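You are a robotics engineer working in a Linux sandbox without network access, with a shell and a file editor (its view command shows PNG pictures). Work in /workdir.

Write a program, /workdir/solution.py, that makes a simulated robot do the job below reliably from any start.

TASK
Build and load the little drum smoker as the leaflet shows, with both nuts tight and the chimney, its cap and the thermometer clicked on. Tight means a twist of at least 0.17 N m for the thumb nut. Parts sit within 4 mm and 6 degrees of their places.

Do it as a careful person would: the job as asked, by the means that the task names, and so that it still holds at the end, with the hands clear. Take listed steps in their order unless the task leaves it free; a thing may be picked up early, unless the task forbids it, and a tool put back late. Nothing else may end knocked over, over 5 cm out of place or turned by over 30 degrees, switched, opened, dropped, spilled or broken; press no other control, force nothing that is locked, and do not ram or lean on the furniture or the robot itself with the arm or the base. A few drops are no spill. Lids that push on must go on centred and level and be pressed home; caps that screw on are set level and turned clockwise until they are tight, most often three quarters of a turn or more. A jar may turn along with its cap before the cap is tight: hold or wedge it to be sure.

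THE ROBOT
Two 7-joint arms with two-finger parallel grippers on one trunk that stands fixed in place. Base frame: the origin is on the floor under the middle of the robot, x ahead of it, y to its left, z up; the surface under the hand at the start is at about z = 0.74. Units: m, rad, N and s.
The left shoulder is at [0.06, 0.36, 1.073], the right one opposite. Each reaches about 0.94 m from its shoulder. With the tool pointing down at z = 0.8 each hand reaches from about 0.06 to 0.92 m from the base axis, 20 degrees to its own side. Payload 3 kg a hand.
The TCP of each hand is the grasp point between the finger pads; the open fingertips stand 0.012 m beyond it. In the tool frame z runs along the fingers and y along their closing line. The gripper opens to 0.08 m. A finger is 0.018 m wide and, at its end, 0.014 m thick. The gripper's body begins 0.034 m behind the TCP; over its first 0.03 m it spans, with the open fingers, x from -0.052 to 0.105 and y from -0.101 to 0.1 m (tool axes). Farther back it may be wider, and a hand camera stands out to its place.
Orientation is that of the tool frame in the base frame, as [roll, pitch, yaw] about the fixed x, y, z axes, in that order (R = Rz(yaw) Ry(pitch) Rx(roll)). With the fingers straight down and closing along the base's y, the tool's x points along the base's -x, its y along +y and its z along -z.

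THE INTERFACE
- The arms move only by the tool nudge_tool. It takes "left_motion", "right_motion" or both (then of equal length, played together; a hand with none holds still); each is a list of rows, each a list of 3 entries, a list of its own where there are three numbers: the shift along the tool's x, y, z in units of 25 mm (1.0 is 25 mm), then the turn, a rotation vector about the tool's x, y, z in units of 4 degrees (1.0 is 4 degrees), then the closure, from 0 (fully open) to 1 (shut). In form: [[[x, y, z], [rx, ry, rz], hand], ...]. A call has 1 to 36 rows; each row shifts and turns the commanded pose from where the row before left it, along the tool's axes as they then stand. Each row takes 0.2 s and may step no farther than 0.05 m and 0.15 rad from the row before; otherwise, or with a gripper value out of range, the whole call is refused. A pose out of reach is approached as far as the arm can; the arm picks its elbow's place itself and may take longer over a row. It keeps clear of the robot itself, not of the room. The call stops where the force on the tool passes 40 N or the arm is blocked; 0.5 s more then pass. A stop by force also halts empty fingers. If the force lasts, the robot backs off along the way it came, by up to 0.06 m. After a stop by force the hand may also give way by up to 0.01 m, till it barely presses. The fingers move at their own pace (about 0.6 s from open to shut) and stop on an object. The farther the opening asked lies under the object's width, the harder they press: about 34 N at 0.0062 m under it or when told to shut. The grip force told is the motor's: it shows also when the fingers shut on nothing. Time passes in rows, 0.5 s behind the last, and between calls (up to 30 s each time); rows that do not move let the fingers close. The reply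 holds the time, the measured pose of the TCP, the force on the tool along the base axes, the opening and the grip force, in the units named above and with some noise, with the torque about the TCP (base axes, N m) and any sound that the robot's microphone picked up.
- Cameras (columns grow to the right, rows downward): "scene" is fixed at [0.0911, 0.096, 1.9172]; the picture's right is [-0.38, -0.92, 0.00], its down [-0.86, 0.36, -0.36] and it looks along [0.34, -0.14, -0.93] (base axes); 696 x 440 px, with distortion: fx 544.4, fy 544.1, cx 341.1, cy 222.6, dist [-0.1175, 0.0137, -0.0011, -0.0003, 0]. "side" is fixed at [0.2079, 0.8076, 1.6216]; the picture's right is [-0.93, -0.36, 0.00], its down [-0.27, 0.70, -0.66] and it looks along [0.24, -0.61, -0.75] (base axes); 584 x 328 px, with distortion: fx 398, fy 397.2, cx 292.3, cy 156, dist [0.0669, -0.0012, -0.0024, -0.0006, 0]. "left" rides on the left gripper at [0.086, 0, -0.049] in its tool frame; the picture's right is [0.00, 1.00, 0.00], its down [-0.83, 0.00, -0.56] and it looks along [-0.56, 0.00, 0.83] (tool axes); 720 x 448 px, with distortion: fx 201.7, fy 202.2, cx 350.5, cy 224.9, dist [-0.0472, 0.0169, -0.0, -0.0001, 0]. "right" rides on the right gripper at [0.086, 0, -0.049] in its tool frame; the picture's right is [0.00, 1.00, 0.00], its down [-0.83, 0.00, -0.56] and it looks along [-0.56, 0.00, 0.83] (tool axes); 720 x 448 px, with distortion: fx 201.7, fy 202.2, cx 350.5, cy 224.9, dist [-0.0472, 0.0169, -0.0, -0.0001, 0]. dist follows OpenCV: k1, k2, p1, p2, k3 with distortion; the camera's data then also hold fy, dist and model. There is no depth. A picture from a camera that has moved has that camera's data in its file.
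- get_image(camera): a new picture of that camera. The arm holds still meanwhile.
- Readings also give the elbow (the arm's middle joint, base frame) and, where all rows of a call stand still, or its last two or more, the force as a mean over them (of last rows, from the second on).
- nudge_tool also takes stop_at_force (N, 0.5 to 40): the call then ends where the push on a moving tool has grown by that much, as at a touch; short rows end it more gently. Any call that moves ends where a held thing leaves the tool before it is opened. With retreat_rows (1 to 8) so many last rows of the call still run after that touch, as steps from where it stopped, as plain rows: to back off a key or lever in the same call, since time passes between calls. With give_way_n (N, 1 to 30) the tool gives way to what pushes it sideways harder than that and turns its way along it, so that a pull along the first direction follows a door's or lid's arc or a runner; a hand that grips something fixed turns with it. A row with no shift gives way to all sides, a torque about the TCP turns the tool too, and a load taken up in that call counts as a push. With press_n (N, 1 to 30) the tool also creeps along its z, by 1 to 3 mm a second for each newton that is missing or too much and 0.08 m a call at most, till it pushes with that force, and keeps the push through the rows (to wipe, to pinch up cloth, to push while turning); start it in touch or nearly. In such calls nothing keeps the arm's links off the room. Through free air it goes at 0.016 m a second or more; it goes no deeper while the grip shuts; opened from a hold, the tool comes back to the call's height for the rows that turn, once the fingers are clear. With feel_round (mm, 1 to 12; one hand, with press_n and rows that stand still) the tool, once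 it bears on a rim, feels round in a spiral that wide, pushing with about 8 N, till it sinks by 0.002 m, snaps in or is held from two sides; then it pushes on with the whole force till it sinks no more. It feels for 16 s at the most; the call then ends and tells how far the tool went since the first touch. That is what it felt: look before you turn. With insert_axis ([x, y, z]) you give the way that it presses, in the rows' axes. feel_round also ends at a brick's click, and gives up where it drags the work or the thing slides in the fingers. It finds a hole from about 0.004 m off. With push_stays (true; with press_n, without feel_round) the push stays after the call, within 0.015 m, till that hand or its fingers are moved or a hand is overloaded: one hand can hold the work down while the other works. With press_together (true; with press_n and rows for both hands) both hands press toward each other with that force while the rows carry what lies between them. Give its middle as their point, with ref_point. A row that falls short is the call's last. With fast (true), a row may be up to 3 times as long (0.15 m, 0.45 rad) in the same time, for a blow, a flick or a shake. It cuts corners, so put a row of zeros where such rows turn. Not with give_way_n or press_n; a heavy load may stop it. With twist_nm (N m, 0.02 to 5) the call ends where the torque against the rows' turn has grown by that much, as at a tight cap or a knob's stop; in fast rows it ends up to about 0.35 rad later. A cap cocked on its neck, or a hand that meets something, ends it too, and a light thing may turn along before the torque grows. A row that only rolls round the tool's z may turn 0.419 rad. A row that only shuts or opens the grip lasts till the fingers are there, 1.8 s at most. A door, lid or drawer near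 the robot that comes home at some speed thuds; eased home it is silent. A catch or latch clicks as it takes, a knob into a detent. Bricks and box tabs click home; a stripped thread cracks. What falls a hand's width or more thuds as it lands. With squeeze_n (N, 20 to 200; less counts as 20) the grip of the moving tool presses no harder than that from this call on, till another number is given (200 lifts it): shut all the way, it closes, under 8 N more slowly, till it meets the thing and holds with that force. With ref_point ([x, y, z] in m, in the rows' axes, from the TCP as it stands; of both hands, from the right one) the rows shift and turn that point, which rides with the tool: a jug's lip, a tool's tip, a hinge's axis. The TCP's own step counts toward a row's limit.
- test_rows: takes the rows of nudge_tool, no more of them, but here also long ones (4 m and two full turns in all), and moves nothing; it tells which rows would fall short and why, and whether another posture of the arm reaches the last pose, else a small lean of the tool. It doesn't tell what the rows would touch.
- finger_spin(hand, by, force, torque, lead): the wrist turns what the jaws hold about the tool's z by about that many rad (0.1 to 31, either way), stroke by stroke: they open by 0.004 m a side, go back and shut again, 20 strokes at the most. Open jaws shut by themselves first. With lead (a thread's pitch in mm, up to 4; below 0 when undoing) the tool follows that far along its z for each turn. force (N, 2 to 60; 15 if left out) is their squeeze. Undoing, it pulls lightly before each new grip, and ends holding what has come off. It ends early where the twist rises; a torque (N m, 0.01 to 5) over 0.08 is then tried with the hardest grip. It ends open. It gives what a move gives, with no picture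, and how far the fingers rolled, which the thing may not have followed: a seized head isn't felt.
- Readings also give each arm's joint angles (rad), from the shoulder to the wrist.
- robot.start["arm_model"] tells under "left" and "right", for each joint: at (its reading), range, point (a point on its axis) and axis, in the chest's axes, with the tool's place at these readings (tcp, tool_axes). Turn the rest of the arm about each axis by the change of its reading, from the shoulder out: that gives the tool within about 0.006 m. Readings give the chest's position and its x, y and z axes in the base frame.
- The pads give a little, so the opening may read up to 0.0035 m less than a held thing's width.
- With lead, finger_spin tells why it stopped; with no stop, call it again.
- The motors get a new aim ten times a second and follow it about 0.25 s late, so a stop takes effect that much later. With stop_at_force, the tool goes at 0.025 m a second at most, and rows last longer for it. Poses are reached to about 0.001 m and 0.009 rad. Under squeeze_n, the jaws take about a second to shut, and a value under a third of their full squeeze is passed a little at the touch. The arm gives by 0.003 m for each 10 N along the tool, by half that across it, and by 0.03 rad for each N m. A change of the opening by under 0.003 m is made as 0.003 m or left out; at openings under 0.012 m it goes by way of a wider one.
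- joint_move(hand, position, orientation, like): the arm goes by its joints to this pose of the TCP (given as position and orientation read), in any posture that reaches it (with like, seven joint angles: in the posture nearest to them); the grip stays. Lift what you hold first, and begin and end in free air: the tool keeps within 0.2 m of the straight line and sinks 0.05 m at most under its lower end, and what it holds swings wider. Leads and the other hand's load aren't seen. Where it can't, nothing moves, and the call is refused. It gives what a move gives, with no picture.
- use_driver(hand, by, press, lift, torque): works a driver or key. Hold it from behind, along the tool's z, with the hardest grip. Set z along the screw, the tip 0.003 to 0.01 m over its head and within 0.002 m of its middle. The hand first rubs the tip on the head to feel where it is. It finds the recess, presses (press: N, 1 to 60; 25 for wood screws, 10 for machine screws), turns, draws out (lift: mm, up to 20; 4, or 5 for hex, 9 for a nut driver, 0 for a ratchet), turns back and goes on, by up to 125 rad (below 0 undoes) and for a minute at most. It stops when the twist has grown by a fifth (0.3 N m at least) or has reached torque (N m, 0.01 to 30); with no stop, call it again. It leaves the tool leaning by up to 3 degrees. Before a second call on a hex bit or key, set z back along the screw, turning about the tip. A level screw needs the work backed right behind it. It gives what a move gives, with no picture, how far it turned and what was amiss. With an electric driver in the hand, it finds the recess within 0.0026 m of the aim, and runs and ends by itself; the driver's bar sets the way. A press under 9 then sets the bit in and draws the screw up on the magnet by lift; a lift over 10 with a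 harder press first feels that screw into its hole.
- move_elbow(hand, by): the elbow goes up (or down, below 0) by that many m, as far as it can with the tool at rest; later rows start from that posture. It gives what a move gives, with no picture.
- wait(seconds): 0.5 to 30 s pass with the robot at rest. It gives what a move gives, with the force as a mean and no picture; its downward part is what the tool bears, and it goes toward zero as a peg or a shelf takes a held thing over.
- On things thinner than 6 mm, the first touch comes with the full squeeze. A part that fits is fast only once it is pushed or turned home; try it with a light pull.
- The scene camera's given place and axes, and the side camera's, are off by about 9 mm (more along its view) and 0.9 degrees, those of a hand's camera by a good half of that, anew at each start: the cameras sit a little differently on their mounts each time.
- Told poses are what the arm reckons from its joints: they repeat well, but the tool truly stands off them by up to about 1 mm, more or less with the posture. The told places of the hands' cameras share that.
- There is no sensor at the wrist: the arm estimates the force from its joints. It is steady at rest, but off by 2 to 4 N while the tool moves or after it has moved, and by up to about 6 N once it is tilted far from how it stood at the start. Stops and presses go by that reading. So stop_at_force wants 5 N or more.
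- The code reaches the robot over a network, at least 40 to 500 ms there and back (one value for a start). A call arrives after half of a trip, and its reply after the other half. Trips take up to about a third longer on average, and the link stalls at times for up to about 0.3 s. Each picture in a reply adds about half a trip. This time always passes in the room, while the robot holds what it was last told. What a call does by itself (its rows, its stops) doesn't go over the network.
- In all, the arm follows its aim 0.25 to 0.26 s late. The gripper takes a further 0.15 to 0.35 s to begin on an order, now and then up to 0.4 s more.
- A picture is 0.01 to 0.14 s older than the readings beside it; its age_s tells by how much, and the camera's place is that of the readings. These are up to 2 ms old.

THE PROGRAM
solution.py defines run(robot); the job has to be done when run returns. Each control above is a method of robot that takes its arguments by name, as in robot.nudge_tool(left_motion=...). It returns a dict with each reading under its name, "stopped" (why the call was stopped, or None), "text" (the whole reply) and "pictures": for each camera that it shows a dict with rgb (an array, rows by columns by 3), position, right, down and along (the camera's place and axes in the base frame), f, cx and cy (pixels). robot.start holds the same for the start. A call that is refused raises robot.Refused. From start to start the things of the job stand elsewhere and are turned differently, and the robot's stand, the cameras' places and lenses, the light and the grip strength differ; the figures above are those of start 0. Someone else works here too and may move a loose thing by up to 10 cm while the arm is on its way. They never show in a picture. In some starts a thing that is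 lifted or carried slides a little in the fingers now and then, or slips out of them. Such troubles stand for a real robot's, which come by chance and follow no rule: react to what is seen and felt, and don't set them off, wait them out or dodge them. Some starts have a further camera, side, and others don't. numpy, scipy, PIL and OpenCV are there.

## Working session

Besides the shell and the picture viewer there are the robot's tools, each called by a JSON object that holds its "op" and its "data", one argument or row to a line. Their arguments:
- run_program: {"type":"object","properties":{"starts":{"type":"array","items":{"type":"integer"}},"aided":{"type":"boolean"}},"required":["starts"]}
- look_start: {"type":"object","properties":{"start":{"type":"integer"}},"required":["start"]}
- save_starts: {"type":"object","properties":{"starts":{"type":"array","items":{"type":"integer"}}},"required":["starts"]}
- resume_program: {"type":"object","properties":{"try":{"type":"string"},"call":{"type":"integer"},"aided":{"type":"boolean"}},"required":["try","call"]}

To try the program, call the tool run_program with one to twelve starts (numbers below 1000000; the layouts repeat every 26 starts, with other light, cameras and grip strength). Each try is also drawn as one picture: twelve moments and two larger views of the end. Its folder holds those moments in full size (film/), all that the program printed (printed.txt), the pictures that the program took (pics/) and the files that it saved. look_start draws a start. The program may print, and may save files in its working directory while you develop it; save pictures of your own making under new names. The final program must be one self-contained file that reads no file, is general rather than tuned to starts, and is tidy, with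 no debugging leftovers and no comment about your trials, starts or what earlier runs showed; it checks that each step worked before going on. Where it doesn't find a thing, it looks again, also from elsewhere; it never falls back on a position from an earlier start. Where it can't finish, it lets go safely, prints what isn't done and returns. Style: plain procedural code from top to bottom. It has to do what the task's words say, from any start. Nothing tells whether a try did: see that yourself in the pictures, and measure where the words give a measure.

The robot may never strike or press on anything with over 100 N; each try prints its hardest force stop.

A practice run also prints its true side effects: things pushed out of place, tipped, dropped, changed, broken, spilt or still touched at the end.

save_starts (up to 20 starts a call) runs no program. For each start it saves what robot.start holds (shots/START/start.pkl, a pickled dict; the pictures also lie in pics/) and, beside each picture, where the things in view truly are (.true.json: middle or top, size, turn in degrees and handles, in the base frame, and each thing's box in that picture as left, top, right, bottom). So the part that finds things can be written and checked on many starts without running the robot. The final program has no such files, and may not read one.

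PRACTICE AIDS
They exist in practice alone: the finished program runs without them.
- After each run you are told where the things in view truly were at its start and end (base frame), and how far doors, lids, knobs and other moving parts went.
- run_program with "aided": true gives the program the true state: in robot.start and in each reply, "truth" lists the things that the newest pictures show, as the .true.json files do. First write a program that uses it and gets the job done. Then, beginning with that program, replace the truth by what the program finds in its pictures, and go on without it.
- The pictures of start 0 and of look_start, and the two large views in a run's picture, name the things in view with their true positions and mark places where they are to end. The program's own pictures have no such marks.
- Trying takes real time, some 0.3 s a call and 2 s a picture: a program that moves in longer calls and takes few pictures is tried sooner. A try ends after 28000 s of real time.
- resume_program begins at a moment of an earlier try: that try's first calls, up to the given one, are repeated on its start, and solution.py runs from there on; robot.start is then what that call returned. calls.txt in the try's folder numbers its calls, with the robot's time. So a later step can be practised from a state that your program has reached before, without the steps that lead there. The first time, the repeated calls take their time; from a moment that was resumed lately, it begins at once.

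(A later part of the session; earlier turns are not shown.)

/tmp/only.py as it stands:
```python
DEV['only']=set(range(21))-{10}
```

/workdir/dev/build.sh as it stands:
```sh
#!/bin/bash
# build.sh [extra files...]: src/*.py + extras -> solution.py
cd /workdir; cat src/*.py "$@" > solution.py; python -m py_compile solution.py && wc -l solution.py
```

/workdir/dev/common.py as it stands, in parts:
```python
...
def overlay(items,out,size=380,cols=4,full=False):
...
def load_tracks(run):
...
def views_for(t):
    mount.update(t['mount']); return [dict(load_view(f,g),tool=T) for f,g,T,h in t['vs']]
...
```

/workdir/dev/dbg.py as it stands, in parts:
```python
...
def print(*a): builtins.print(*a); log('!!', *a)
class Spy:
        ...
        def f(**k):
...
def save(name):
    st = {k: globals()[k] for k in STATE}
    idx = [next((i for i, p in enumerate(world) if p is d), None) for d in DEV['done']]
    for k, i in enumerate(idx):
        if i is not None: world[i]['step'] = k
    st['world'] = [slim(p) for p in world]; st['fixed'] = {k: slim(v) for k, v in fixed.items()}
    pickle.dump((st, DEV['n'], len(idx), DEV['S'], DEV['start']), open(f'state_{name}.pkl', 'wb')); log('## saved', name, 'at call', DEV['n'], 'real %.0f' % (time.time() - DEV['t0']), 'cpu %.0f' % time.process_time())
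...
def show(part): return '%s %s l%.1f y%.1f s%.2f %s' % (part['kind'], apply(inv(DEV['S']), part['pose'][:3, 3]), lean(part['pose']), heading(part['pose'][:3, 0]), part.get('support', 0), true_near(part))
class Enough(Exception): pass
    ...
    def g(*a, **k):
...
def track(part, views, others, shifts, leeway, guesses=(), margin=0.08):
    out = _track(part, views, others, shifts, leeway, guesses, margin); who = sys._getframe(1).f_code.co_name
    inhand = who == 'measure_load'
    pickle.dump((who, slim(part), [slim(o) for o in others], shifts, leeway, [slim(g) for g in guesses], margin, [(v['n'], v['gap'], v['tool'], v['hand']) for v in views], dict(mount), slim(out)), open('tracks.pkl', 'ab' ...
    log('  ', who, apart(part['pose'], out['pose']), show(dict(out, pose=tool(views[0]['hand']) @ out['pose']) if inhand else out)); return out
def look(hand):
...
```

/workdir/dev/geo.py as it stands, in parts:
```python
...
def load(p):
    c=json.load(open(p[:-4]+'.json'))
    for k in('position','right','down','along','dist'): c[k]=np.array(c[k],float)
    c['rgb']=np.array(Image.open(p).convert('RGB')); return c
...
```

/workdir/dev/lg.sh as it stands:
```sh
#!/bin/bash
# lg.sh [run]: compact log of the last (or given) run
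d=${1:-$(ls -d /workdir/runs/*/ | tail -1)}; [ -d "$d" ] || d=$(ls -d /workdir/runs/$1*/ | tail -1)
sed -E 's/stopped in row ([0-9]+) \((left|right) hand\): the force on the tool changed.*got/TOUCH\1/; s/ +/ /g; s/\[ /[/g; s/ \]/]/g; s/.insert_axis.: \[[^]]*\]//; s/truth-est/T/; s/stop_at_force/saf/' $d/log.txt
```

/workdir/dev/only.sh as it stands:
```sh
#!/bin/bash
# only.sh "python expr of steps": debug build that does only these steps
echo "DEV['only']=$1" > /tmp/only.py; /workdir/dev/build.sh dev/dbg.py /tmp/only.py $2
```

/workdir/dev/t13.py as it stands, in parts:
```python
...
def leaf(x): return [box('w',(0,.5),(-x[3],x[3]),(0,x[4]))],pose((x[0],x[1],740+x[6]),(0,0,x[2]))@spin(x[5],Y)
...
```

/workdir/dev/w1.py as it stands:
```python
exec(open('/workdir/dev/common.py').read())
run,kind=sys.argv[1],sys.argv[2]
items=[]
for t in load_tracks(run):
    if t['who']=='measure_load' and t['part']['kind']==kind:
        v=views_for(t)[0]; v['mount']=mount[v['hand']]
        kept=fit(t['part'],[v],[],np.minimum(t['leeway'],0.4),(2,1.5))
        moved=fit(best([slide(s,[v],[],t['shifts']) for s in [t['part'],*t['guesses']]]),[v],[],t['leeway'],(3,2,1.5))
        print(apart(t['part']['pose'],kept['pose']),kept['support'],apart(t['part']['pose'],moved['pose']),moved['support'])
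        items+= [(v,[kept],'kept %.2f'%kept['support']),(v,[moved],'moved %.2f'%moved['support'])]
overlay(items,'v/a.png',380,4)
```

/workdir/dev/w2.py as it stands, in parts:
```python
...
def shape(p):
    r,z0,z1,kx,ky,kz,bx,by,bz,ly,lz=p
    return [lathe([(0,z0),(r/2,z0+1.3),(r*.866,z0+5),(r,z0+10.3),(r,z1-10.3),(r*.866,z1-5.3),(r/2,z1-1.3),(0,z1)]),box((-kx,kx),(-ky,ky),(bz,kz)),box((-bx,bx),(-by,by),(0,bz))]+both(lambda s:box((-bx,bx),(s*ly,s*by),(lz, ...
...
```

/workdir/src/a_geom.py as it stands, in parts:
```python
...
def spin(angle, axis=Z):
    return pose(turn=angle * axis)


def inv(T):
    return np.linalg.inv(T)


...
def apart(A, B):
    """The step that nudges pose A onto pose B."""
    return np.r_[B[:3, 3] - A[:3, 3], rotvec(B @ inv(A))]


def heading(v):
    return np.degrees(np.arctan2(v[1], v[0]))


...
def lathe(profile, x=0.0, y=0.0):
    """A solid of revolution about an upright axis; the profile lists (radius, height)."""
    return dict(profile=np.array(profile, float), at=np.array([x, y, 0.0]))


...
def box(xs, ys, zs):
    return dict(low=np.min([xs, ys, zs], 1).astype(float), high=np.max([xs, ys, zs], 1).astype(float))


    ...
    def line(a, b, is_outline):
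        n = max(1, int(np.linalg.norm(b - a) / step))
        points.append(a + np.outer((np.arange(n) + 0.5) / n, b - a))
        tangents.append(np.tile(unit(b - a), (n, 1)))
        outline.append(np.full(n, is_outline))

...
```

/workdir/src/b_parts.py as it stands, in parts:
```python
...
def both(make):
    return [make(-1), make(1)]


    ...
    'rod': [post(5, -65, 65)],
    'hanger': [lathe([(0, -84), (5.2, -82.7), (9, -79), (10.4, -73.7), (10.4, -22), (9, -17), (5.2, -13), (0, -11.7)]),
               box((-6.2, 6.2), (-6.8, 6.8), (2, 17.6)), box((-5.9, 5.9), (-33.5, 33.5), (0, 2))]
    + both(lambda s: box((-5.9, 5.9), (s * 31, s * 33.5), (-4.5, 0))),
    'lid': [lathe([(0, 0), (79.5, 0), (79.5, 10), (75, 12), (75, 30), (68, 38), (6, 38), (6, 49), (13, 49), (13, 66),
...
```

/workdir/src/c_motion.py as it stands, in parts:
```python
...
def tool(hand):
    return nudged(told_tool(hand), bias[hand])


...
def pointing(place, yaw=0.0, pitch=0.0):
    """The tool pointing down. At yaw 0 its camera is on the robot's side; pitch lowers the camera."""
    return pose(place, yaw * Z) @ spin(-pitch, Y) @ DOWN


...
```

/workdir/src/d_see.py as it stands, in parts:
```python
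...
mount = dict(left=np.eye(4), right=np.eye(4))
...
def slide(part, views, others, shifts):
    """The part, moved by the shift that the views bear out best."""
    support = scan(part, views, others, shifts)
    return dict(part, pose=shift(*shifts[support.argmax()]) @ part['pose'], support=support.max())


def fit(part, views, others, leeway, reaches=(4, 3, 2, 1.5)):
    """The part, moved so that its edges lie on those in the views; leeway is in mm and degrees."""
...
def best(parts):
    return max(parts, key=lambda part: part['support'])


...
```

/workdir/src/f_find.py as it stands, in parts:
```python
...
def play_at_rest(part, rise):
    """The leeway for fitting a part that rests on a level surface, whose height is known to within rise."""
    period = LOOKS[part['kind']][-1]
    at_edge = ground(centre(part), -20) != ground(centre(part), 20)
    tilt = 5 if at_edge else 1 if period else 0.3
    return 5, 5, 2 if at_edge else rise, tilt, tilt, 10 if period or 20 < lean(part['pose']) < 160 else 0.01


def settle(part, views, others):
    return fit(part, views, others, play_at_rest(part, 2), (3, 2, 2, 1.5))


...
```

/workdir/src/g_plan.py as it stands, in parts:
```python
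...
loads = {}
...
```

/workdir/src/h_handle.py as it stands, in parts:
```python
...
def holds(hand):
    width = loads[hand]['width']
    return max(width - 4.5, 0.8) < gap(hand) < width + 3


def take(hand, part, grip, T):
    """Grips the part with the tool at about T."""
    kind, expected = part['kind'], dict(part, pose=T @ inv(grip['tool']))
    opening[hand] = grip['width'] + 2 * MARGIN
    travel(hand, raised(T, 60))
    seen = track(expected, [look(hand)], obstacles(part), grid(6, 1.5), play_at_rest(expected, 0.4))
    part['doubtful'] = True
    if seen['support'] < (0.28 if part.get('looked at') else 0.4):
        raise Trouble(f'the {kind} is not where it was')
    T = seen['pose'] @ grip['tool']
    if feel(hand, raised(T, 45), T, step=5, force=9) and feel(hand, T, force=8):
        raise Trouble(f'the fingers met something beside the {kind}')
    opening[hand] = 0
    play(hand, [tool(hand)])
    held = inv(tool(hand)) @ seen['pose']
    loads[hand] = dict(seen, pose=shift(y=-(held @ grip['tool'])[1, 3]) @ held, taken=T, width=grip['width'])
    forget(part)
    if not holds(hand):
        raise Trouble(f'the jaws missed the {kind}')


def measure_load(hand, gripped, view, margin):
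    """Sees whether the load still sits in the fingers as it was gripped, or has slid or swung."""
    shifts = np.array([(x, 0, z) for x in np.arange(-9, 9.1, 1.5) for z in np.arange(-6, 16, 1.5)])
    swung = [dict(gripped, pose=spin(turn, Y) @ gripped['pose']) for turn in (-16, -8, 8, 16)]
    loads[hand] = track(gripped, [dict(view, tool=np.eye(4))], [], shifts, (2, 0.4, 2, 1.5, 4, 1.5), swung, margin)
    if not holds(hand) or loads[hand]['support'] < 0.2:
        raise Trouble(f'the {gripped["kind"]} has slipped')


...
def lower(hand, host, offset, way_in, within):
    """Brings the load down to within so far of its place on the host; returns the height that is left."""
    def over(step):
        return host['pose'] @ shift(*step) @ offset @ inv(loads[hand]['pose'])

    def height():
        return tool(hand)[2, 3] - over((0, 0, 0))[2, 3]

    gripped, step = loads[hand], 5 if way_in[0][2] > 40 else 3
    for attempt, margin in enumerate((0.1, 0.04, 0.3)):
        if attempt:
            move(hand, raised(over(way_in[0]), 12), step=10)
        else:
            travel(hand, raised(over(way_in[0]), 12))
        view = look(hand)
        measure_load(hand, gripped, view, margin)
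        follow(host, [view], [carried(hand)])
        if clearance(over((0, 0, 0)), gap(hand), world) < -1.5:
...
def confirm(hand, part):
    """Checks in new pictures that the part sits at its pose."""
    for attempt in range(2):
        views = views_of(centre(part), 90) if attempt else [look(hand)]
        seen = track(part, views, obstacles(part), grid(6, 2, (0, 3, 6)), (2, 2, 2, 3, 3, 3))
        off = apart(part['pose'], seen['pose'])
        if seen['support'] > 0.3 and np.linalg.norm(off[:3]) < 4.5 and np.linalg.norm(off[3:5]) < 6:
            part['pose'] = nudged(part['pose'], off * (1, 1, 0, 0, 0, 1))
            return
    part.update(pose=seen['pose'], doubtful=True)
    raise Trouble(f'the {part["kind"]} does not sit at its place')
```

```bash
cd /workdir; ls runs/005_start0/pics | grep png | tr '\n' ' '; ls v | head -80 | tr '\n' ' '; cat dev/mont.py; cat start0/pics/000_scene.json | head -c 1500
```

```text
000_left.png 000_right.png 000_scene.png 000_side.png 004_right.png 006_right.png 008_right.png 011_right.png 013_right.png 016_right.png 018_right.png 021_right.png 023_right.png 026_right.png 028_right.png 031_right.png 033_right.png 035_right.png 038_right.png 040_right.png 042_right.png 045_right.png 047_right.png 050_right.png 053_right.png 055_right.png 057_right.png 060_right.png 064_left.png 066_left.png 069_left.png 071_left.png 074_left.png 076_left.png 080_left.png 082_left.png 085_left.png 088_left.png 091_left.png 093_left.png 097_left.png a.png b.png c.png d.png e.png f.png scenes0.png scenes12.png scenes18.png scenes24.png scenes6.png import sys
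from PIL import Image, ImageDraw
# usage: mont.py out cols scale crop(l,t,r,b|-) rot files...
out,cols,sc,crop,rot=sys.argv[1],int(sys.argv[2]),float(sys.argv[3]),sys.argv[4],int(sys.argv[5])
ims=[]
for f in sys.argv[6:]:
    im=Image.open(f).convert('RGB')
    if crop!='-': im=im.crop(tuple(map(int,crop.split(','))))
    if rot: im=im.rotate(rot,expand=True)
    im=im.resize((int(im.width*sc),int(im.height*sc)),Image.LANCZOS)
    ImageDraw.Draw(im).text((3,3),f.split('/')[-1],fill=(255,255,0)); ims.append(im)
w=max(i.width for i in ims);h=max(i.height for i in ims)
W=Image.new('RGB',(w*cols,h*((len(ims)+cols-1)//cols)))
for i,im in enumerate(ims): W.paste(im,((i%cols)*w,(i//cols)*h))
W.save(out)
{"position": [0.0911, 0.096, 1.9172], "right": [-0.3839, -0.9234, 0.0], "down": [-0.86, 0.3575, -0.364], "along": [0.3361, -0.1397, -0.9314], "f": 544.4, "cx": 341.1, "cy": 222.6, "fy": 544.1, "dist": [-0.1175, 0.0137, -0.0011, -0.0003, 0], "model": "radial", "age_s": 0.081}
```

View /workdir/start0/pics/000_scene.png

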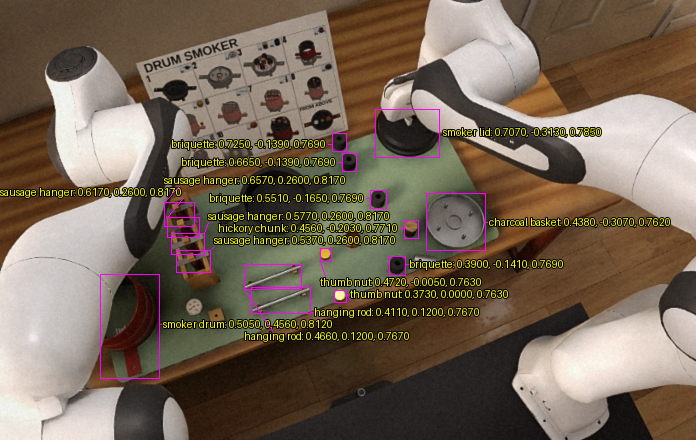

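```bash
cd /workdir; for d in runs/00[1-4]*; do echo $d $(ls $d/pics | grep png | tr '\n' ' '); done; python dev/mont.py v/a.png 6 0.35 - 0 $(ls runs/00[1-3]*/pics/*.png | grep -v 000_ | head -36)
```

```text
runs/003_start1 000_left.png 000_right.png 000_scene.png 000_side.png
runs/004_start0 000_left.png 000_right.png 000_scene.png 000_side.png 002_left.png 006_left.png 008_left.png 010_left.png 013_left.png 015_left.png 017_left.png 020_left.png 022_left.png 025_left.png 027_left.png 029_left.png 032_left.png 036_scene.pngTraceback (most recent call last):
  File "/workdir/dev/mont.py", line 12, in <module>
    w=max(i.width for i in ims);h=max(i.height for i in ims)
ValueError: max() iterable argument is empty
```

View /workdir/v/a.png

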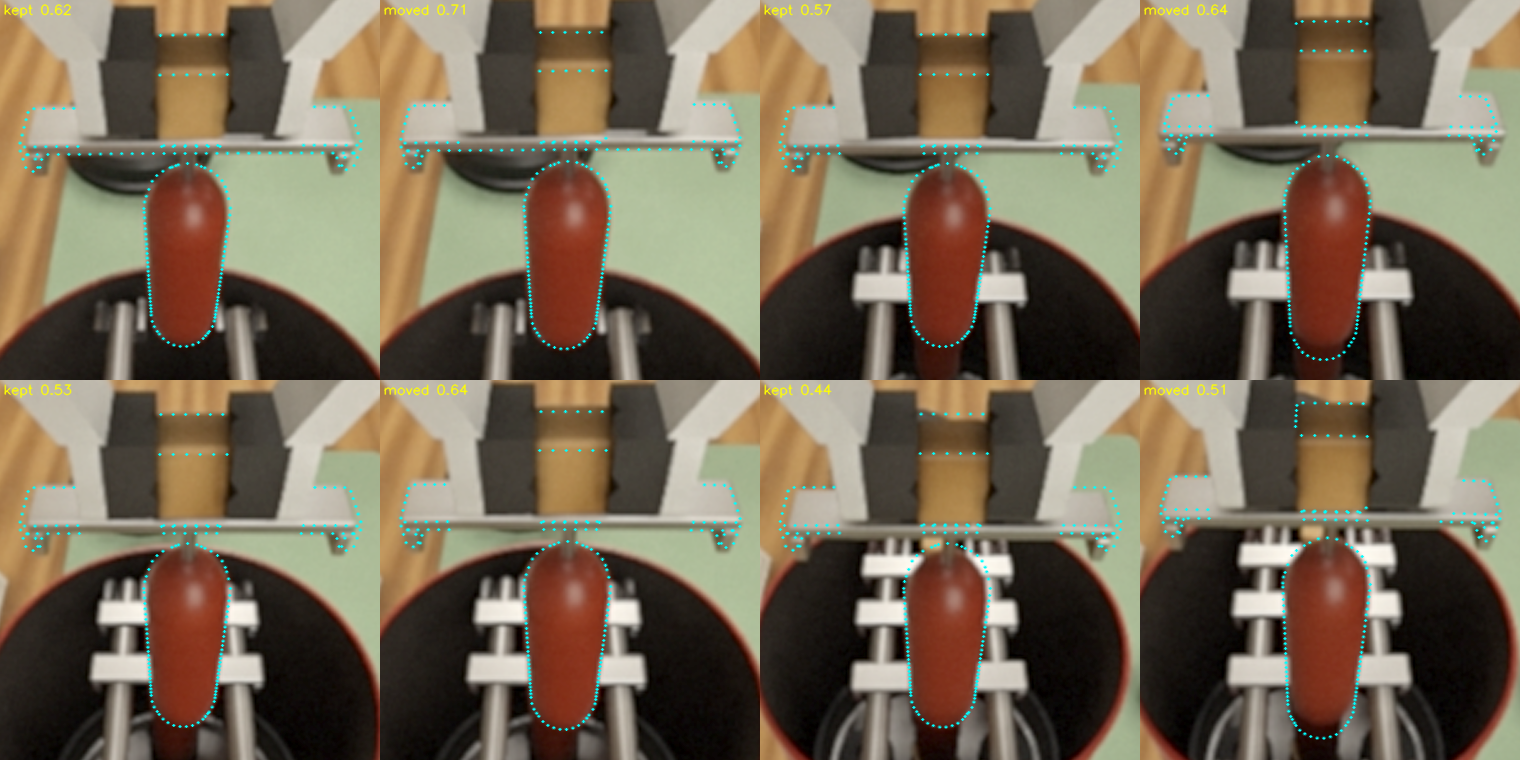

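```bash
cd /workdir; python dev/mont.py v/a.png 4 0.45 - 180 $(ls runs/004*/pics/*left.png | grep -v 000_ )
```

```text
(no output)
```

View /workdir/v/a.png

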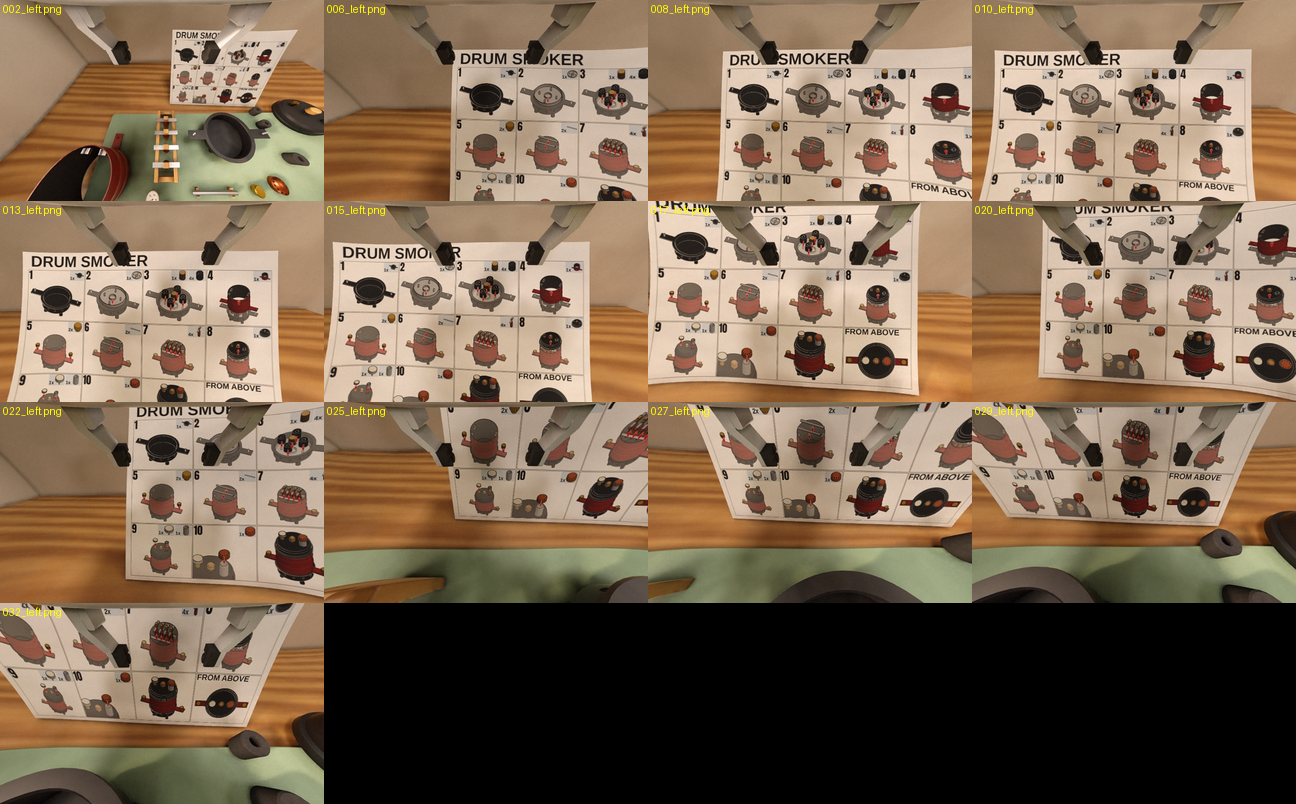

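```bash
cd /workdir; cat > dev/w3.py <<'EOF'
import cv2,json,glob,numpy as np
from PIL import Image
def und(f,S=4):
    c=json.load(open(f[:-4]+'.json')); im=np.array(Image.open(f).convert('RGB'))
    K=np.array([[c['f'],0,c['cx']],[0,c['fy'],c['cy']],[0,0,1]]); d=np.array(c['dist'])
    # virtual camera square-on to the leaflet (normal: -x cos30, +z sin30)
    R=np.c_[c['right'],c['down'],c['along']]
    n=np.array([np.cos(np.radians(30)),0,-np.sin(np.radians(30))]); r=np.array([0,-1,0.]); dn=np.cross(n,r)
    V=np.c_[r,dn,n]; P=np.array([[200*S,0,250*S],[0,200*S,200*S],[0,0,1]])
    m=cv2.initUndistortRectifyMap(K,d,V.T@R,P,(500*S,400*S),cv2.CV_32FC1)
    return cv2.remap(im,*m,cv2.INTER_LANCZOS4)
fs=[f'runs/004_start0/pics/{n:03d}_left.png' for n in (17,20,13,15,10,8,29,32,22,6)]
ims=[und(f) for f in fs]
Image.fromarray(ims[0]).resize((1000,800)).save('v/b.png')
sift=cv2.SIFT_create(); g=[cv2.cvtColor(i,cv2.COLOR_RGB2GRAY) for i in ims]
k0,d0=sift.detectAndCompute(g[0],None); out=[]
for im,gg in zip(ims,g):
    k,d=sift.detectAndCompute(gg,None); ms=[a for a,b in cv2.BFMatcher().knnMatch(d,d0,k=2) if a.distance<.75*b.distance]
    H,inl=cv2.findHomography(np.float32([k[m.queryIdx].pt for m in ms]),np.float32([k0[m.trainIdx].pt for m in ms]),cv2.RANSAC,3)
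    print(inl.sum()); out.append(cv2.warpPerspective(im,H,im.shape[1::-1],flags=cv2.INTER_LANCZOS4))
np.save('/tmp/leaf.npy',np.array(out))
EOF
python dev/w3.py
```

```text
2460
317
434
440
434
325
240
256
122
114
```

View /workdir/v/b.png

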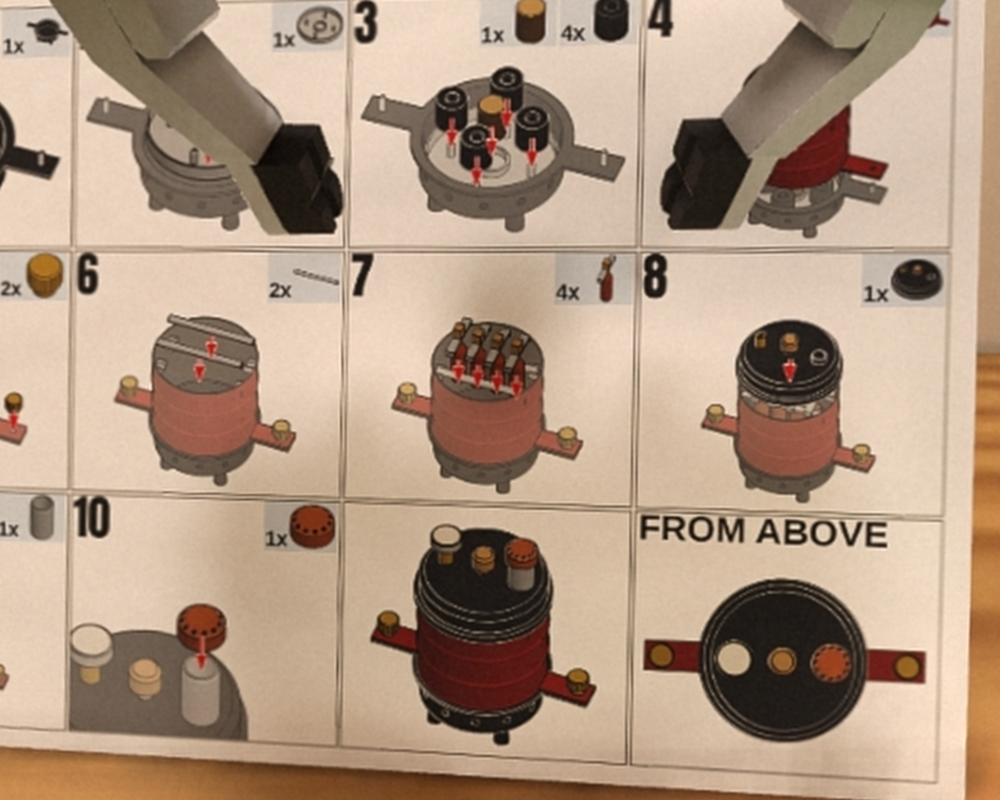

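```bash
cd /workdir; cat > dev/w4.py <<'EOF'
import cv2,numpy as np
from PIL import Image
a=np.load('/tmp/leaf.npy'); x0,y0,x1,y1=760,600,1200,1000
ref=np.float32(cv2.cvtColor(a[0][y0:y1,x0:x1],cv2.COLOR_RGB2GRAY)); out=[]
for im in a[:6]:
    c=np.float32(im[y0:y1,x0:x1]); W=np.eye(2,3,dtype=np.float32)
    cc,W=cv2.findTransformECC(ref,cv2.cvtColor(c,cv2.COLOR_RGB2GRAY),W,cv2.MOTION_AFFINE); print(cc)
    out.append(cv2.warpAffine(c,W,ref.shape[::-1],flags=cv2.INTER_LANCZOS4|cv2.WARP_INVERSE_MAP,borderMode=cv2.BORDER_REPLICATE))
m=np.mean(out,0); m=m+1.2*(m-cv2.GaussianBlur(m,(0,0),3))
m=cv2.resize(np.clip(m*1.2,0,255).astype(np.uint8),None,fx=2.5,fy=2.5,interpolation=cv2.INTER_CUBIC)
for x in range(0,1100,50): cv2.line(m,(x,0),(x,12 if x%100 else 25),(0,0,255),1); cv2.line(m,(0,x),(12 if x%100 else 25,x),(0,0,255),1)
Image.fromarray(m).save('v/b.png')
EOF
python dev/w4.py
```

```text
0.9999970050489424
0.9723989576757195
0.9714126191136027
0.9730030425206232
0.9708867116222276
0.9399749049961071
```

View /workdir/v/b.png

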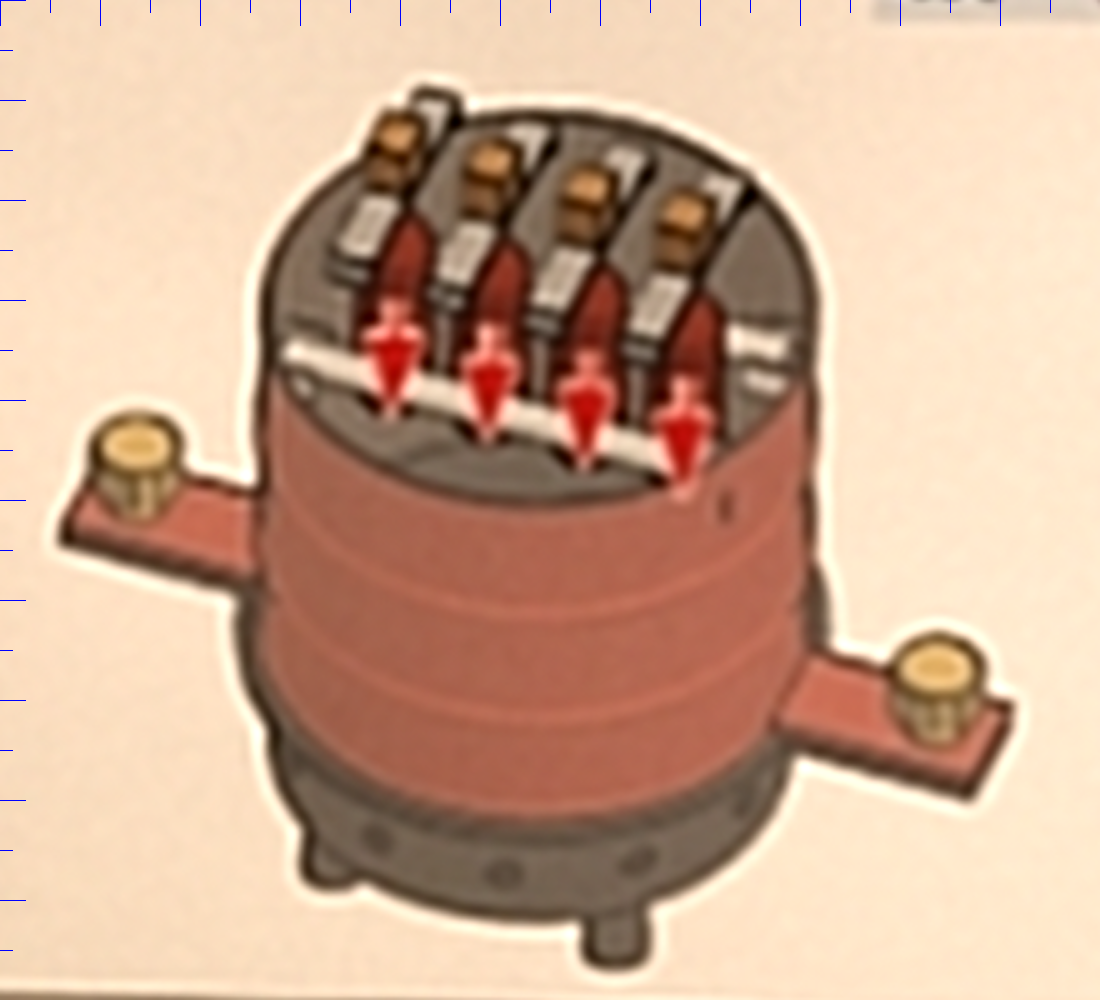

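```bash
cd /workdir
python - <<'EOF'
import re
def sub(f,a,b):
    s=open(f).read(); assert s.count(a)==1,(f,a,s.count(a)); open(f,'w').write(s.replace(a,b))
sub('src/b_parts.py',"""    'hanger': [lathe([(0, -84), (5.2, -82.7), (9, -79), (10.4, -73.7), (10.4, -22), (9, -17), (5.2, -13), (0, -11.7)]),
               box((-6.2, 6.2), (-6.8, 6.8), (2, 17.6)), box((-5.9, 5.9), (-33.5, 33.5), (0, 2))]
    + both(lambda s: box((-5.9, 5.9), (s * 31, s * 33.5), (-4.5, 0))),""",
"""    'hanger': [lathe([(0, -85), (5, -83.7), (8.7, -80), (10, -74.7), (10, -22.7), (8.7, -17.7), (5, -13.7), (0, -12.4)]),
               box((-5.9, 5.9), (-6.7, 6.7), (1.8, 17.3)), box((-5.7, 5.7), (-32.7, 32.7), (0, 1.8))]
    + both(lambda s: box((-5.7, 5.7), (s * 30, s * 32.7), (-4.5, 0))),""")
sub('src/h_handle.py','''def measure_load(hand, gripped, view, margin):
    """Sees whether the load still sits in the fingers as it was gripped, or has slid or swung."""
    shifts = np.array([(x, 0, z) for x in np.arange(-9, 9.1, 1.5) for z in np.arange(-6, 16, 1.5)])
    swung = [dict(gripped, pose=spin(turn, Y) @ gripped['pose']) for turn in (-16, -8, 8, 16)]
    loads[hand] = track(gripped, [dict(view, tool=np.eye(4))], [], shifts, (2, 0.4, 2, 1.5, 4, 1.5), swung, margin)
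    if not holds(hand) or loads[hand]['support'] < 0.2:
''','''def measure_load(hand, gripped, view, margin, aside):
    """Sees whether the load still sits in the fingers as it was gripped, or has swung, slid down or slid aside."""
    plumb = spin(heading(-tool(hand)[2, [2, 0]]), -Y)
    shifts = np.array([(x, 0, z) for x in np.arange(-aside, aside + 1, 1.5) for z in np.arange(-5, 16)])
    kept, *swung = (dict(gripped, pose=plumb @ spin(turn, Y) @ gripped['pose']) for turn in (0, -16, -8, 8, 16))
    seen = track(kept, [dict(view, tool=plumb)], [], shifts, (0.2 + aside / 5, 0.4, 2, 1.5, 4, 1.5), swung, margin)
    loads[hand] = dict(seen, pose=inv(plumb) @ seen['pose'])
    if not holds(hand) or loads[hand]['support'] < 0.2:
''')
sub('src/h_handle.py','''    for attempt, margin in enumerate((0.1, 0.04, 0.3)):''','''    for attempt, (margin, aside) in enumerate(((0.1, 0), (0.04, 9), (0.3, 0))):''')
sub('src/h_handle.py','''measure_load(hand, gripped, view, margin)
        follow''','''measure_load(hand, gripped, view, margin, aside)
        follow''')
sub('src/h_handle.py','''        if seen['support'] > 0.3 and np.linalg.norm(off[:3]) < 4.5 and np.linalg.norm(off[3:5]) < 6:''',
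'''        limit = 2.8 if part['kind'] == 'hanger' else 4.5
        if seen['support'] > 0.3 and np.linalg.norm(off[:3]) < limit and np.linalg.norm(off[3:5]) < 6:''')
sub('src/f_find.py','''    return fit(part, views, others, play_at_rest(part, 2), (3, 2, 2, 1.5))''','''    return fit(part, views, others, play_at_rest(part, 0.05 if part['kind'] == 'rod' else 2), (3, 2, 2, 1.5))''')
sub('dev/dbg.py',"show(dict(out, pose=tool(views[0]['hand']) @ out['pose'])","show(dict(out, pose=tool(views[0]['hand']) @ inv(views[0]['tool']) @ out['pose'])")
EOF
cat > /tmp/t.py <<'EOF'
exec(open('/workdir/dev/common.py').read())
for p in (0,40,-40):
    T=pointing((0,0,0),30,p); plumb=spin(heading(-T[2,[2,0]]),-Y); print(plumb[:3,:3]@(-T[2,:3]))
EOF
python /tmp/t.py; python dev/w1.py 029 hanger; cat dev/u1.py | head -40
```

```text
[0. 0. 1.]
[-0.  0.  1.]
[0. 0. 1.]
[-0.06 -0.03 -0.04 -0.01  0.08  0.03] 0.7298582423226627 [-0.86 -0.08  0.7  -0.04  0.86  0.25] 0.7662592064948075
[ 0.22 -0.06  0.23 -0.04  0.06  0.1 ] 0.69172899439471 [-5.03 -0.16  3.75 -0.12  6.45  0.26] 0.6611693967627654
[-0.01 -0.03  0.04 -0.02 -0.01  0.06] 0.6578424659048958 [-0.67 -0.04  0.64  0.07  0.12  0.32] 0.6898104336863333
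[-0.13  0.03 -0.14  0.06  0.04 -0.03] 0.5970014149309824 [-0.39 -0.08  1.6   0.03 -0.37  0.13] 0.6439856876489765
exec(open("/workdir/dev/common.py").read())
cal=pickle.load(open('cal.pkl','rb')); W={}
for s in [int(a) for a in sys.argv[1:]] or SURV:
    print('==',s,end=' ')
    vs=run_views(f'011_start{s}')
    for h in HANDS: mount[h]=cal[s,h][0]
    world[:]=[]; fixed.clear(); t1=time.time()
    find_base=lambda: (thing('base',cal[s,'right'][1]['pose']),vs)
    survey()
    for kind,n in LOOSE.items():
        f=loose_parts(kind); o=[]; bad=False
        for p in f:
            tr=[np.array(t['centre'])*1000-centre(p) for t in truth(s) if kind in t['name'].split()]
            e=min(tr,key=np.linalg.norm) if tr else centre(p)
            bad|= bool(tr) and np.linalg.norm(e)>3.5 or p['support']<.55
            o.append('%.2f l%.0f%s'%(p['support'],lean(p['pose']),e.round(0).astype(int) if not tr or np.linalg.norm(e)>2.5 else ''))
        if kind in('chimney',) or len(f)<n or bad: print(kind[:3],'|'.join(o),end='; ')
    print('%.0fs'%(time.time()-t1),flush=True)
    slim=lambda x:{k:v for k,v in x.items() if k not in ('cloud','solids','middle','radius')} if isinstance(x,dict) else x
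    pickle.dump(([slim(p) for p in world],{k:slim(v) for k,v in fixed.items()}),open('world%d.pkl'%s,'wb'))
```

```bash
cd /workdir; cat > dev/w1.py <<'EOF'
exec(open('/workdir/dev/common.py').read())
run,kinds=sys.argv[1],sys.argv[2].split(',')
items=[]
for t in load_tracks(run):
    if t['who']=='measure_load' and (t['part']['kind'] in kinds or kinds==['all']):
        v=views_for(t)[0]; v['mount']=mount[v['hand']]
        kept=fit(t['part'],[v],[],np.minimum(t['leeway'],0.4),(2,1.5))
        moved=fit(best([slide(s,[v],[],t['shifts']) for s in [t['part'],*t['guesses']]]),[v],[],t['leeway'],(3,2,1.5))
        print(t['part']['kind'],'%.2f'%kept['support'],apart(t['part']['pose'],moved['pose']).round(1),'%.2f'%moved['support'])
        items+= [(v,[kept],'kept %.2f'%kept['support'])]+[(v,[moved],'moved %.2f'%moved['support'])]*(kinds!=['all'])
overlay(items,'v/a.png',300,5 if kinds==['all'] else 4)
EOF
python dev/w1.py 029 all; dev/only.sh "set(range(21))-{10}"
```

```text
basket 0.66 [-0.3  0.   0.1  0.  -0.4  0. ] 0.67
chunk 0.78 [-0.4  0.  -0.5 -0.  -0.5 -0. ] 0.80
briquette 0.46 [-2.   0.  -0.   0.1 -1.4  0. ] 0.58
briquette 0.40 [-0.5  0.1 -0.8  0.2 -0.8  0. ] 0.55
briquette 0.52 [-0.1  0.  -0.3  0.1 -0.8  0. ] 0.52
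briquette 0.25 [ 1.4  0.1 -2.1  0.2  0.   0. ] 0.37
drum 0.48 [-1.4 -0.1  1.3  0.  -0.  -0.4] 0.62
nut 0.16 [ 1.7  0.  -2.7 -0.2 -1.   0. ] 0.33
nut 0.03 [ 0.4  0.  -1.7  0.1  0.6 -0. ] 0.32
rod 0.73 [-1.7 -0.3 -0.4  0.   0.6  0.5] 0.79
rod 0.76 [ 0.9 -0.1 -3.  -0.   0.7 -0.1] 0.81
hanger 0.73 [-0.9 -0.1  0.7 -0.   0.9  0.2] 0.77
hanger 0.69 [-5.  -0.2  3.7 -0.1  6.5  0.3] 0.66
hanger 0.66 [-0.7 -0.   0.6  0.1  0.1  0.3] 0.69
hanger 0.60 [-0.4 -0.1  1.6  0.  -0.4  0.1] 0.64
lid 0.59 [-0.3  0.1 -1.   0.1 -0.5 -0.2] 0.62
thermometer 0.48 [-2.8 -0.2  2.1 -0.2  5.2  0.2] 0.52
chimney 0.56 [ 0.4 -0.  -0.2 -0.   1.4  0. ] 0.54
cap 0.39 [-2.5 -0.1  1.5  0.4  0.5 -0. ] 0.38
1636 solution.py
```

View /workdir/v/a.png

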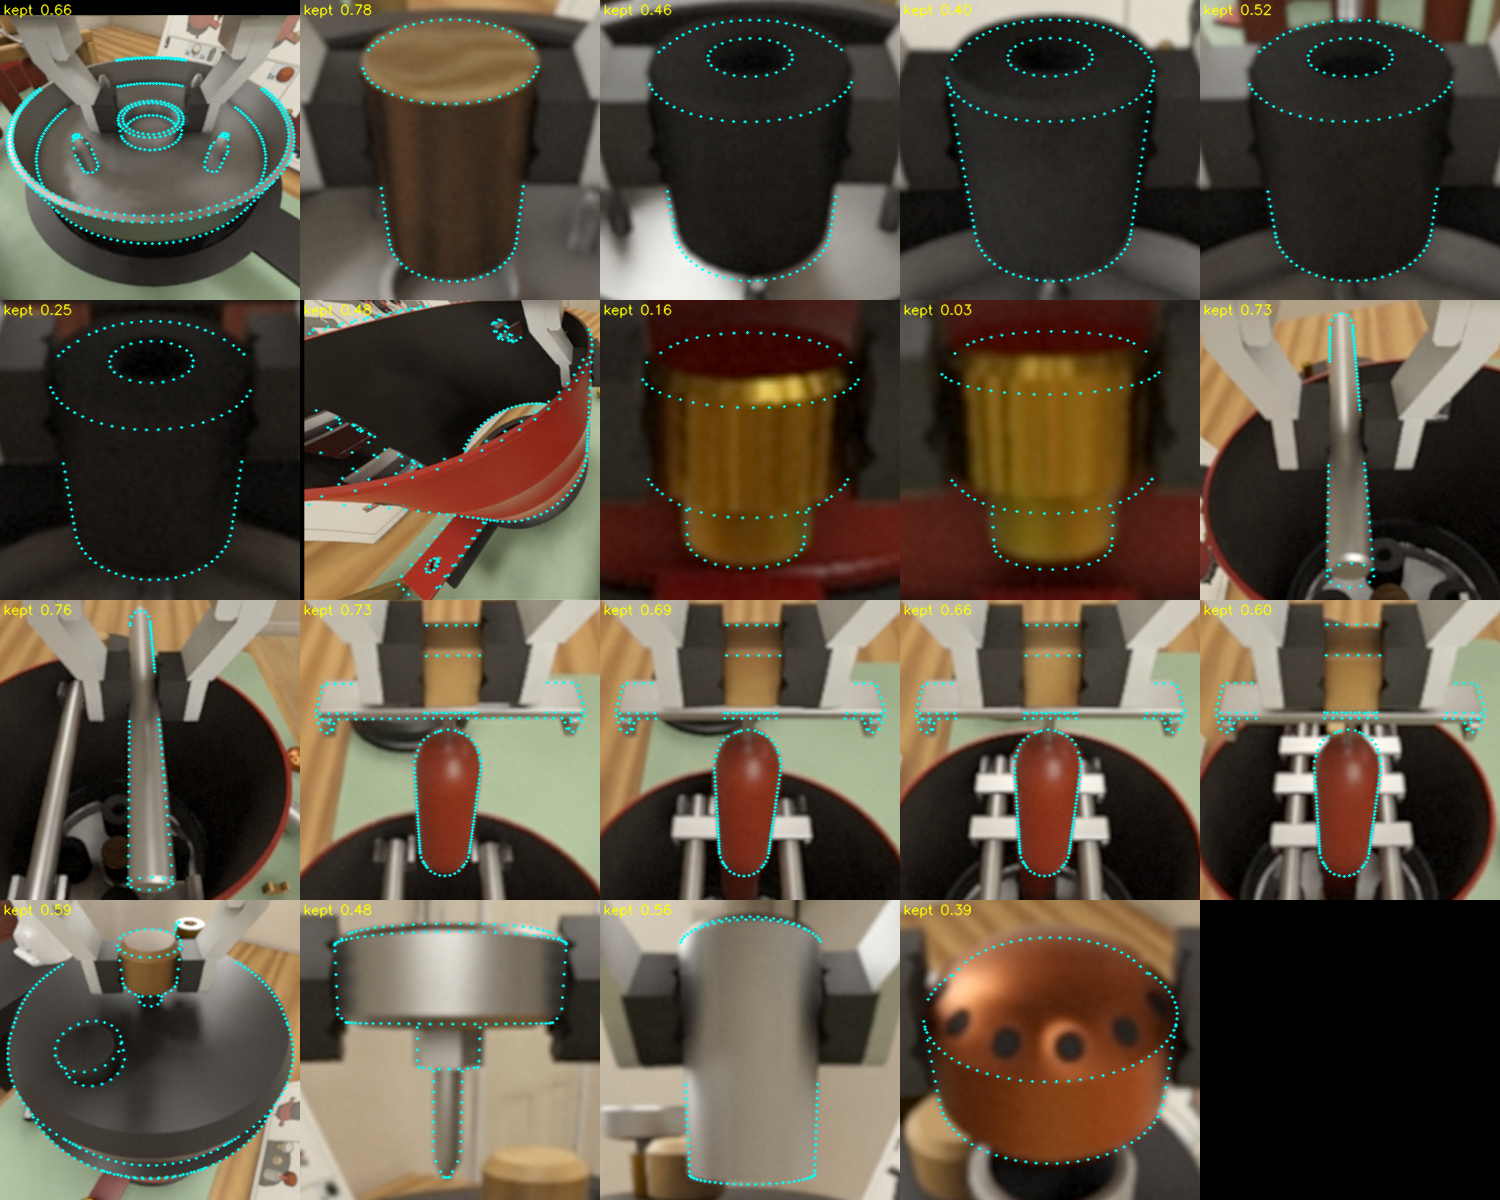

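```bash
cd /workdir; cat > dev/ed.py <<'EOF'
def sub(f,a,b):
    f='/workdir/'+f; s=open(f).read(); assert s.count(a)==1,(f,a,s.count(a)); open(f,'w').write(s.replace(a,b))
EOF
python - <<'EOF'
exec(open('/workdir/dev/ed.py').read())
sub('src/h_handle.py',"    if not holds(hand) or loads[hand]['support'] < 0.2:\n","    if not holds(hand):\n")
EOF
cat > dev/sm.sh <<'EOF'
#!/bin/bash
# sm.sh [run]: summary of a debug run
/workdir/dev/lg.sh $1 | grep -E "^==|plan|lowered|!!|HOST|look_for|confirm|oriented|heard|REFUSED|test |^real|feel_round|measure_load \[[^]]*([2-9]|[1-9][0-9])\.|joint" | sed -E 's/ cpu .*//; s/ tilt [0-9]+ yaw [-0-9.]+//g' | awk '/^==/{printf "\n%s %s:",$2,$4; next}{printf " |%s",substr($0,1,190)}' | sed -E 's/ \| (plan|confirm) [a-z]+/ | \1/g; s/confirm (\[[^]]*\]) [a-z]+ \[[^]]*\] l[0-9.]+ y[-0-9.]+/confirm \1/g'; echo
EOF
chmod +x dev/sm.sh; dev/only.sh "set(range(21))-{10}"
```

```text
1636 solution.py
```

{"op": "run_program", "data": {
  "starts": [37],
  "aided": true
}}

```text
start 37: the program ran to its end; ended at 494 s after 181 calls; force stops 0; side effects: none; picture: runs/030_start37/film.png
truly, at the start (base frame, m): charcoal basket middle [0.405, -0.205, 0.762], turned -90.0 degrees; briquette middle [0.65, -0.073, 0.769], turned -31.0 degrees; briquette middle [0.583, -0.045, 0.769], turned -168.0 degrees; briquette middle [0.326, -0.097, 0.769], turned -12.0 degrees; briquette middle [0.386, -0.004, 0.769], turned -176.0 degrees; hickory chunk middle [0.372, -0.333, 0.754], turned -4.0 degrees; smoker drum middle [0.46, 0.537, 0.812], turned -160.0 degrees; hanging rod middle [0.361, 0.22, 0.767], turned -90.0 degrees; hanging rod middle [0.416, 0.22, 0.767], turned -90.0 degrees; sausage hanger middle [0.487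, 0.36, 0.817], turned 0.0 degrees; sausage hanger middle [0.527, 0.36, 0.817], turned 0.0 degrees; sausage hanger middle [0.567, 0.36, 0.817], turned 0.0 degrees; sausage hanger middle [0.607, 0.36, 0.817], turned 0.0 degrees; smoker lid middle [0.603, -0.238, 0.785], turned 61.0 degrees; thumb nut middle [0.319, 0.104, 0.763], turned -1.0 degrees; thumb nut middle [0.396, 0.09, 0.763], turned 169.0 degrees
truly, at the end (base frame, m): charcoal basket middle [0.567, 0.155, 0.79], turned -90.0 degrees; briquette middle [0.65, -0.073, 0.769], turned -31.0 degrees; briquette middle [0.583, -0.045, 0.769], turned -168.0 degrees; briquette middle [0.326, -0.097, 0.769], turned -12.0 degrees; briquette middle [0.386, -0.004, 0.769], turned -176.0 degrees; hickory chunk middle [0.494, -0.096, 0.766], turned 45.0 degrees; smoker drum middle [0.46, 0.537, 0.812], turned -160.0 degrees; hanging rod middle [0.361, 0.22, 0.767], turned -90.0 degrees; hanging rod middle [0.416, 0.22, 0.767], turned -90.0 degrees; sausage hanger middle [0.487, 0.36, 0.817], turned 0.0 degrees; sausage hanger middle [0.527, 0.36, 0.817], turned 0.0 degrees; sausage hanger middle [0.567, 0.36, 0.817], turned 0.0 degrees; sausage hanger middle [0.607, 0.36, 0.817], turned 0.0 degrees; smoker lid middle [0.603, -0.238, 0.785], turned 61.0 degrees; thumb nut middle [0.319, 0.104, 0.763], turned -1.0 degrees; thumb nut middle [0.396, 0.09, 0.763], turned 169.0 degrees
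Trying again: the basket is not where it was.
Trying again: the basket does not show where it should.
Trying again: the basket does not show where it should.
Trying again: the basket does not show where it should.
Trying again: the basket does not show where it should.
Trying again: the basket does not show where it should.
Trying again: the basket does not show where it should.
Stopped because the chunk could not be fitted. Not done: fuel, drum, nuts, rods, sausages, lid, thermometer, chimney, cap.
```

```bash
cd /workdir; dev/sm.sh
```

```text
0 :
1 basket: | plan [359.7 -162.2 -0.6] l0.3 y-0.1 s0.64 T[0.1 -0.4 -0.1] right [0. 0. 17.] pitch 0 |!! Trying again: the basket is not where it was. | look_for basket ['basket [272.9 -115.3 -0.5] l0.2 y89.0 s0.67 T[0.3 -0.2 0.1]'] | plan [272.9 -115.3 -0.5] l0.2 y89.0 s0.67 T[0.3 -0.2 0.1] left [0. 0. 17.] pitch 0 | lowered 0.4 | confirm [0.2 -0.2 0.5 0.1 0. -0.1] s0.71 T[-0.6 0. -0.3]
2 chunk: | plan [468.6 -194.4 1.4] l90.0 y-95.0 s0.53 T[0.4 -0.3 0.1] STOPOVER right [4.5 0. 19.] pitch 90 | plan [237. -86.1 13.6] l90.0 y69.4 s0.41 T[-0.5 -0.5 0.5] right [-4.5 0. 32.] pitch 40 |!! Trying again: the basket does not show where it should. | look_for chunk ['chunk [264.7 -60.7 12.4] l87.8 y138.5 s1.00 T[-0.1 -0.2 1.1]'] | plan [264.7 -60.7 12.4] l87.8 y138.5 s1.00 T[-0.1 -0.2 1.1] left [-4.5 0. 32.] pitch 40 |!! Trying again: the basket does not show where it should. | look_for chunk ['chunk [263.4 -57.8 13.] l87.9 y138.6 s1.00 T[0.2 -0.4 0.5]'] | plan [263.4 -57.8 13.] l87.9 y138.6 s1.00 T[0.2 -0.4 0.5] right [-4.5 0. 32.] pitch 40 |!! Trying again: the basket does not show where it should. | look_for chunk ['chunk [263.5 -59.9 12.9] l87.8 y146.4 s0.97 T[0.4 -0.3 0.7]'] | plan [263.5 -59.9 12.9] l87.8 y146.4 s0.97 T[0.4 -0.3 0.7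] left [-4.5 0. 32.] pitch 40 |!! Trying again: the basket does not show where it should. | look_for chunk ['chunk [267.1 -64.8 12.6] l87.9 y142.4 s1.00 T[0.2 -0.7 1.]'] | plan [267.1 -64.8 12.6] l87.9 y142.4 s1.00 T[0.2 -0.7 1.] right [-4.5 0. 32.] pitch 40 |!! Trying again: the basket does not show where it should. | look_for chunk ['chunk [267.5 -64.3 12.6] l88.1 y134.2 s1.00 T[-0.2 -0.2 1.]'] | plan [267.5 -64.3 12.6] l88.1 y134.2 s1.00 T[-0.2 -0.2 1.] left [-4.5 0. 32.] pitch 40 |!! Trying again: the basket does not show where it should. | look_for chunk ['chunk [267.6 -64.1 13.] l87.9 y132.5 s1.00 T[-0.4 -0.2 0.5]'] | plan [267.6 -64.1 13.] l87.9 y132.5 s1.00 T[-0.4 -0.2 0.5] STOPOVER right [4.5 0. 19.] pitch 90 |!! Stopped because the chunk could not be fitted. Not done: fuel, drum, nuts, rods, sausages, lid, thermometer, chimney, cap. |real 805
```

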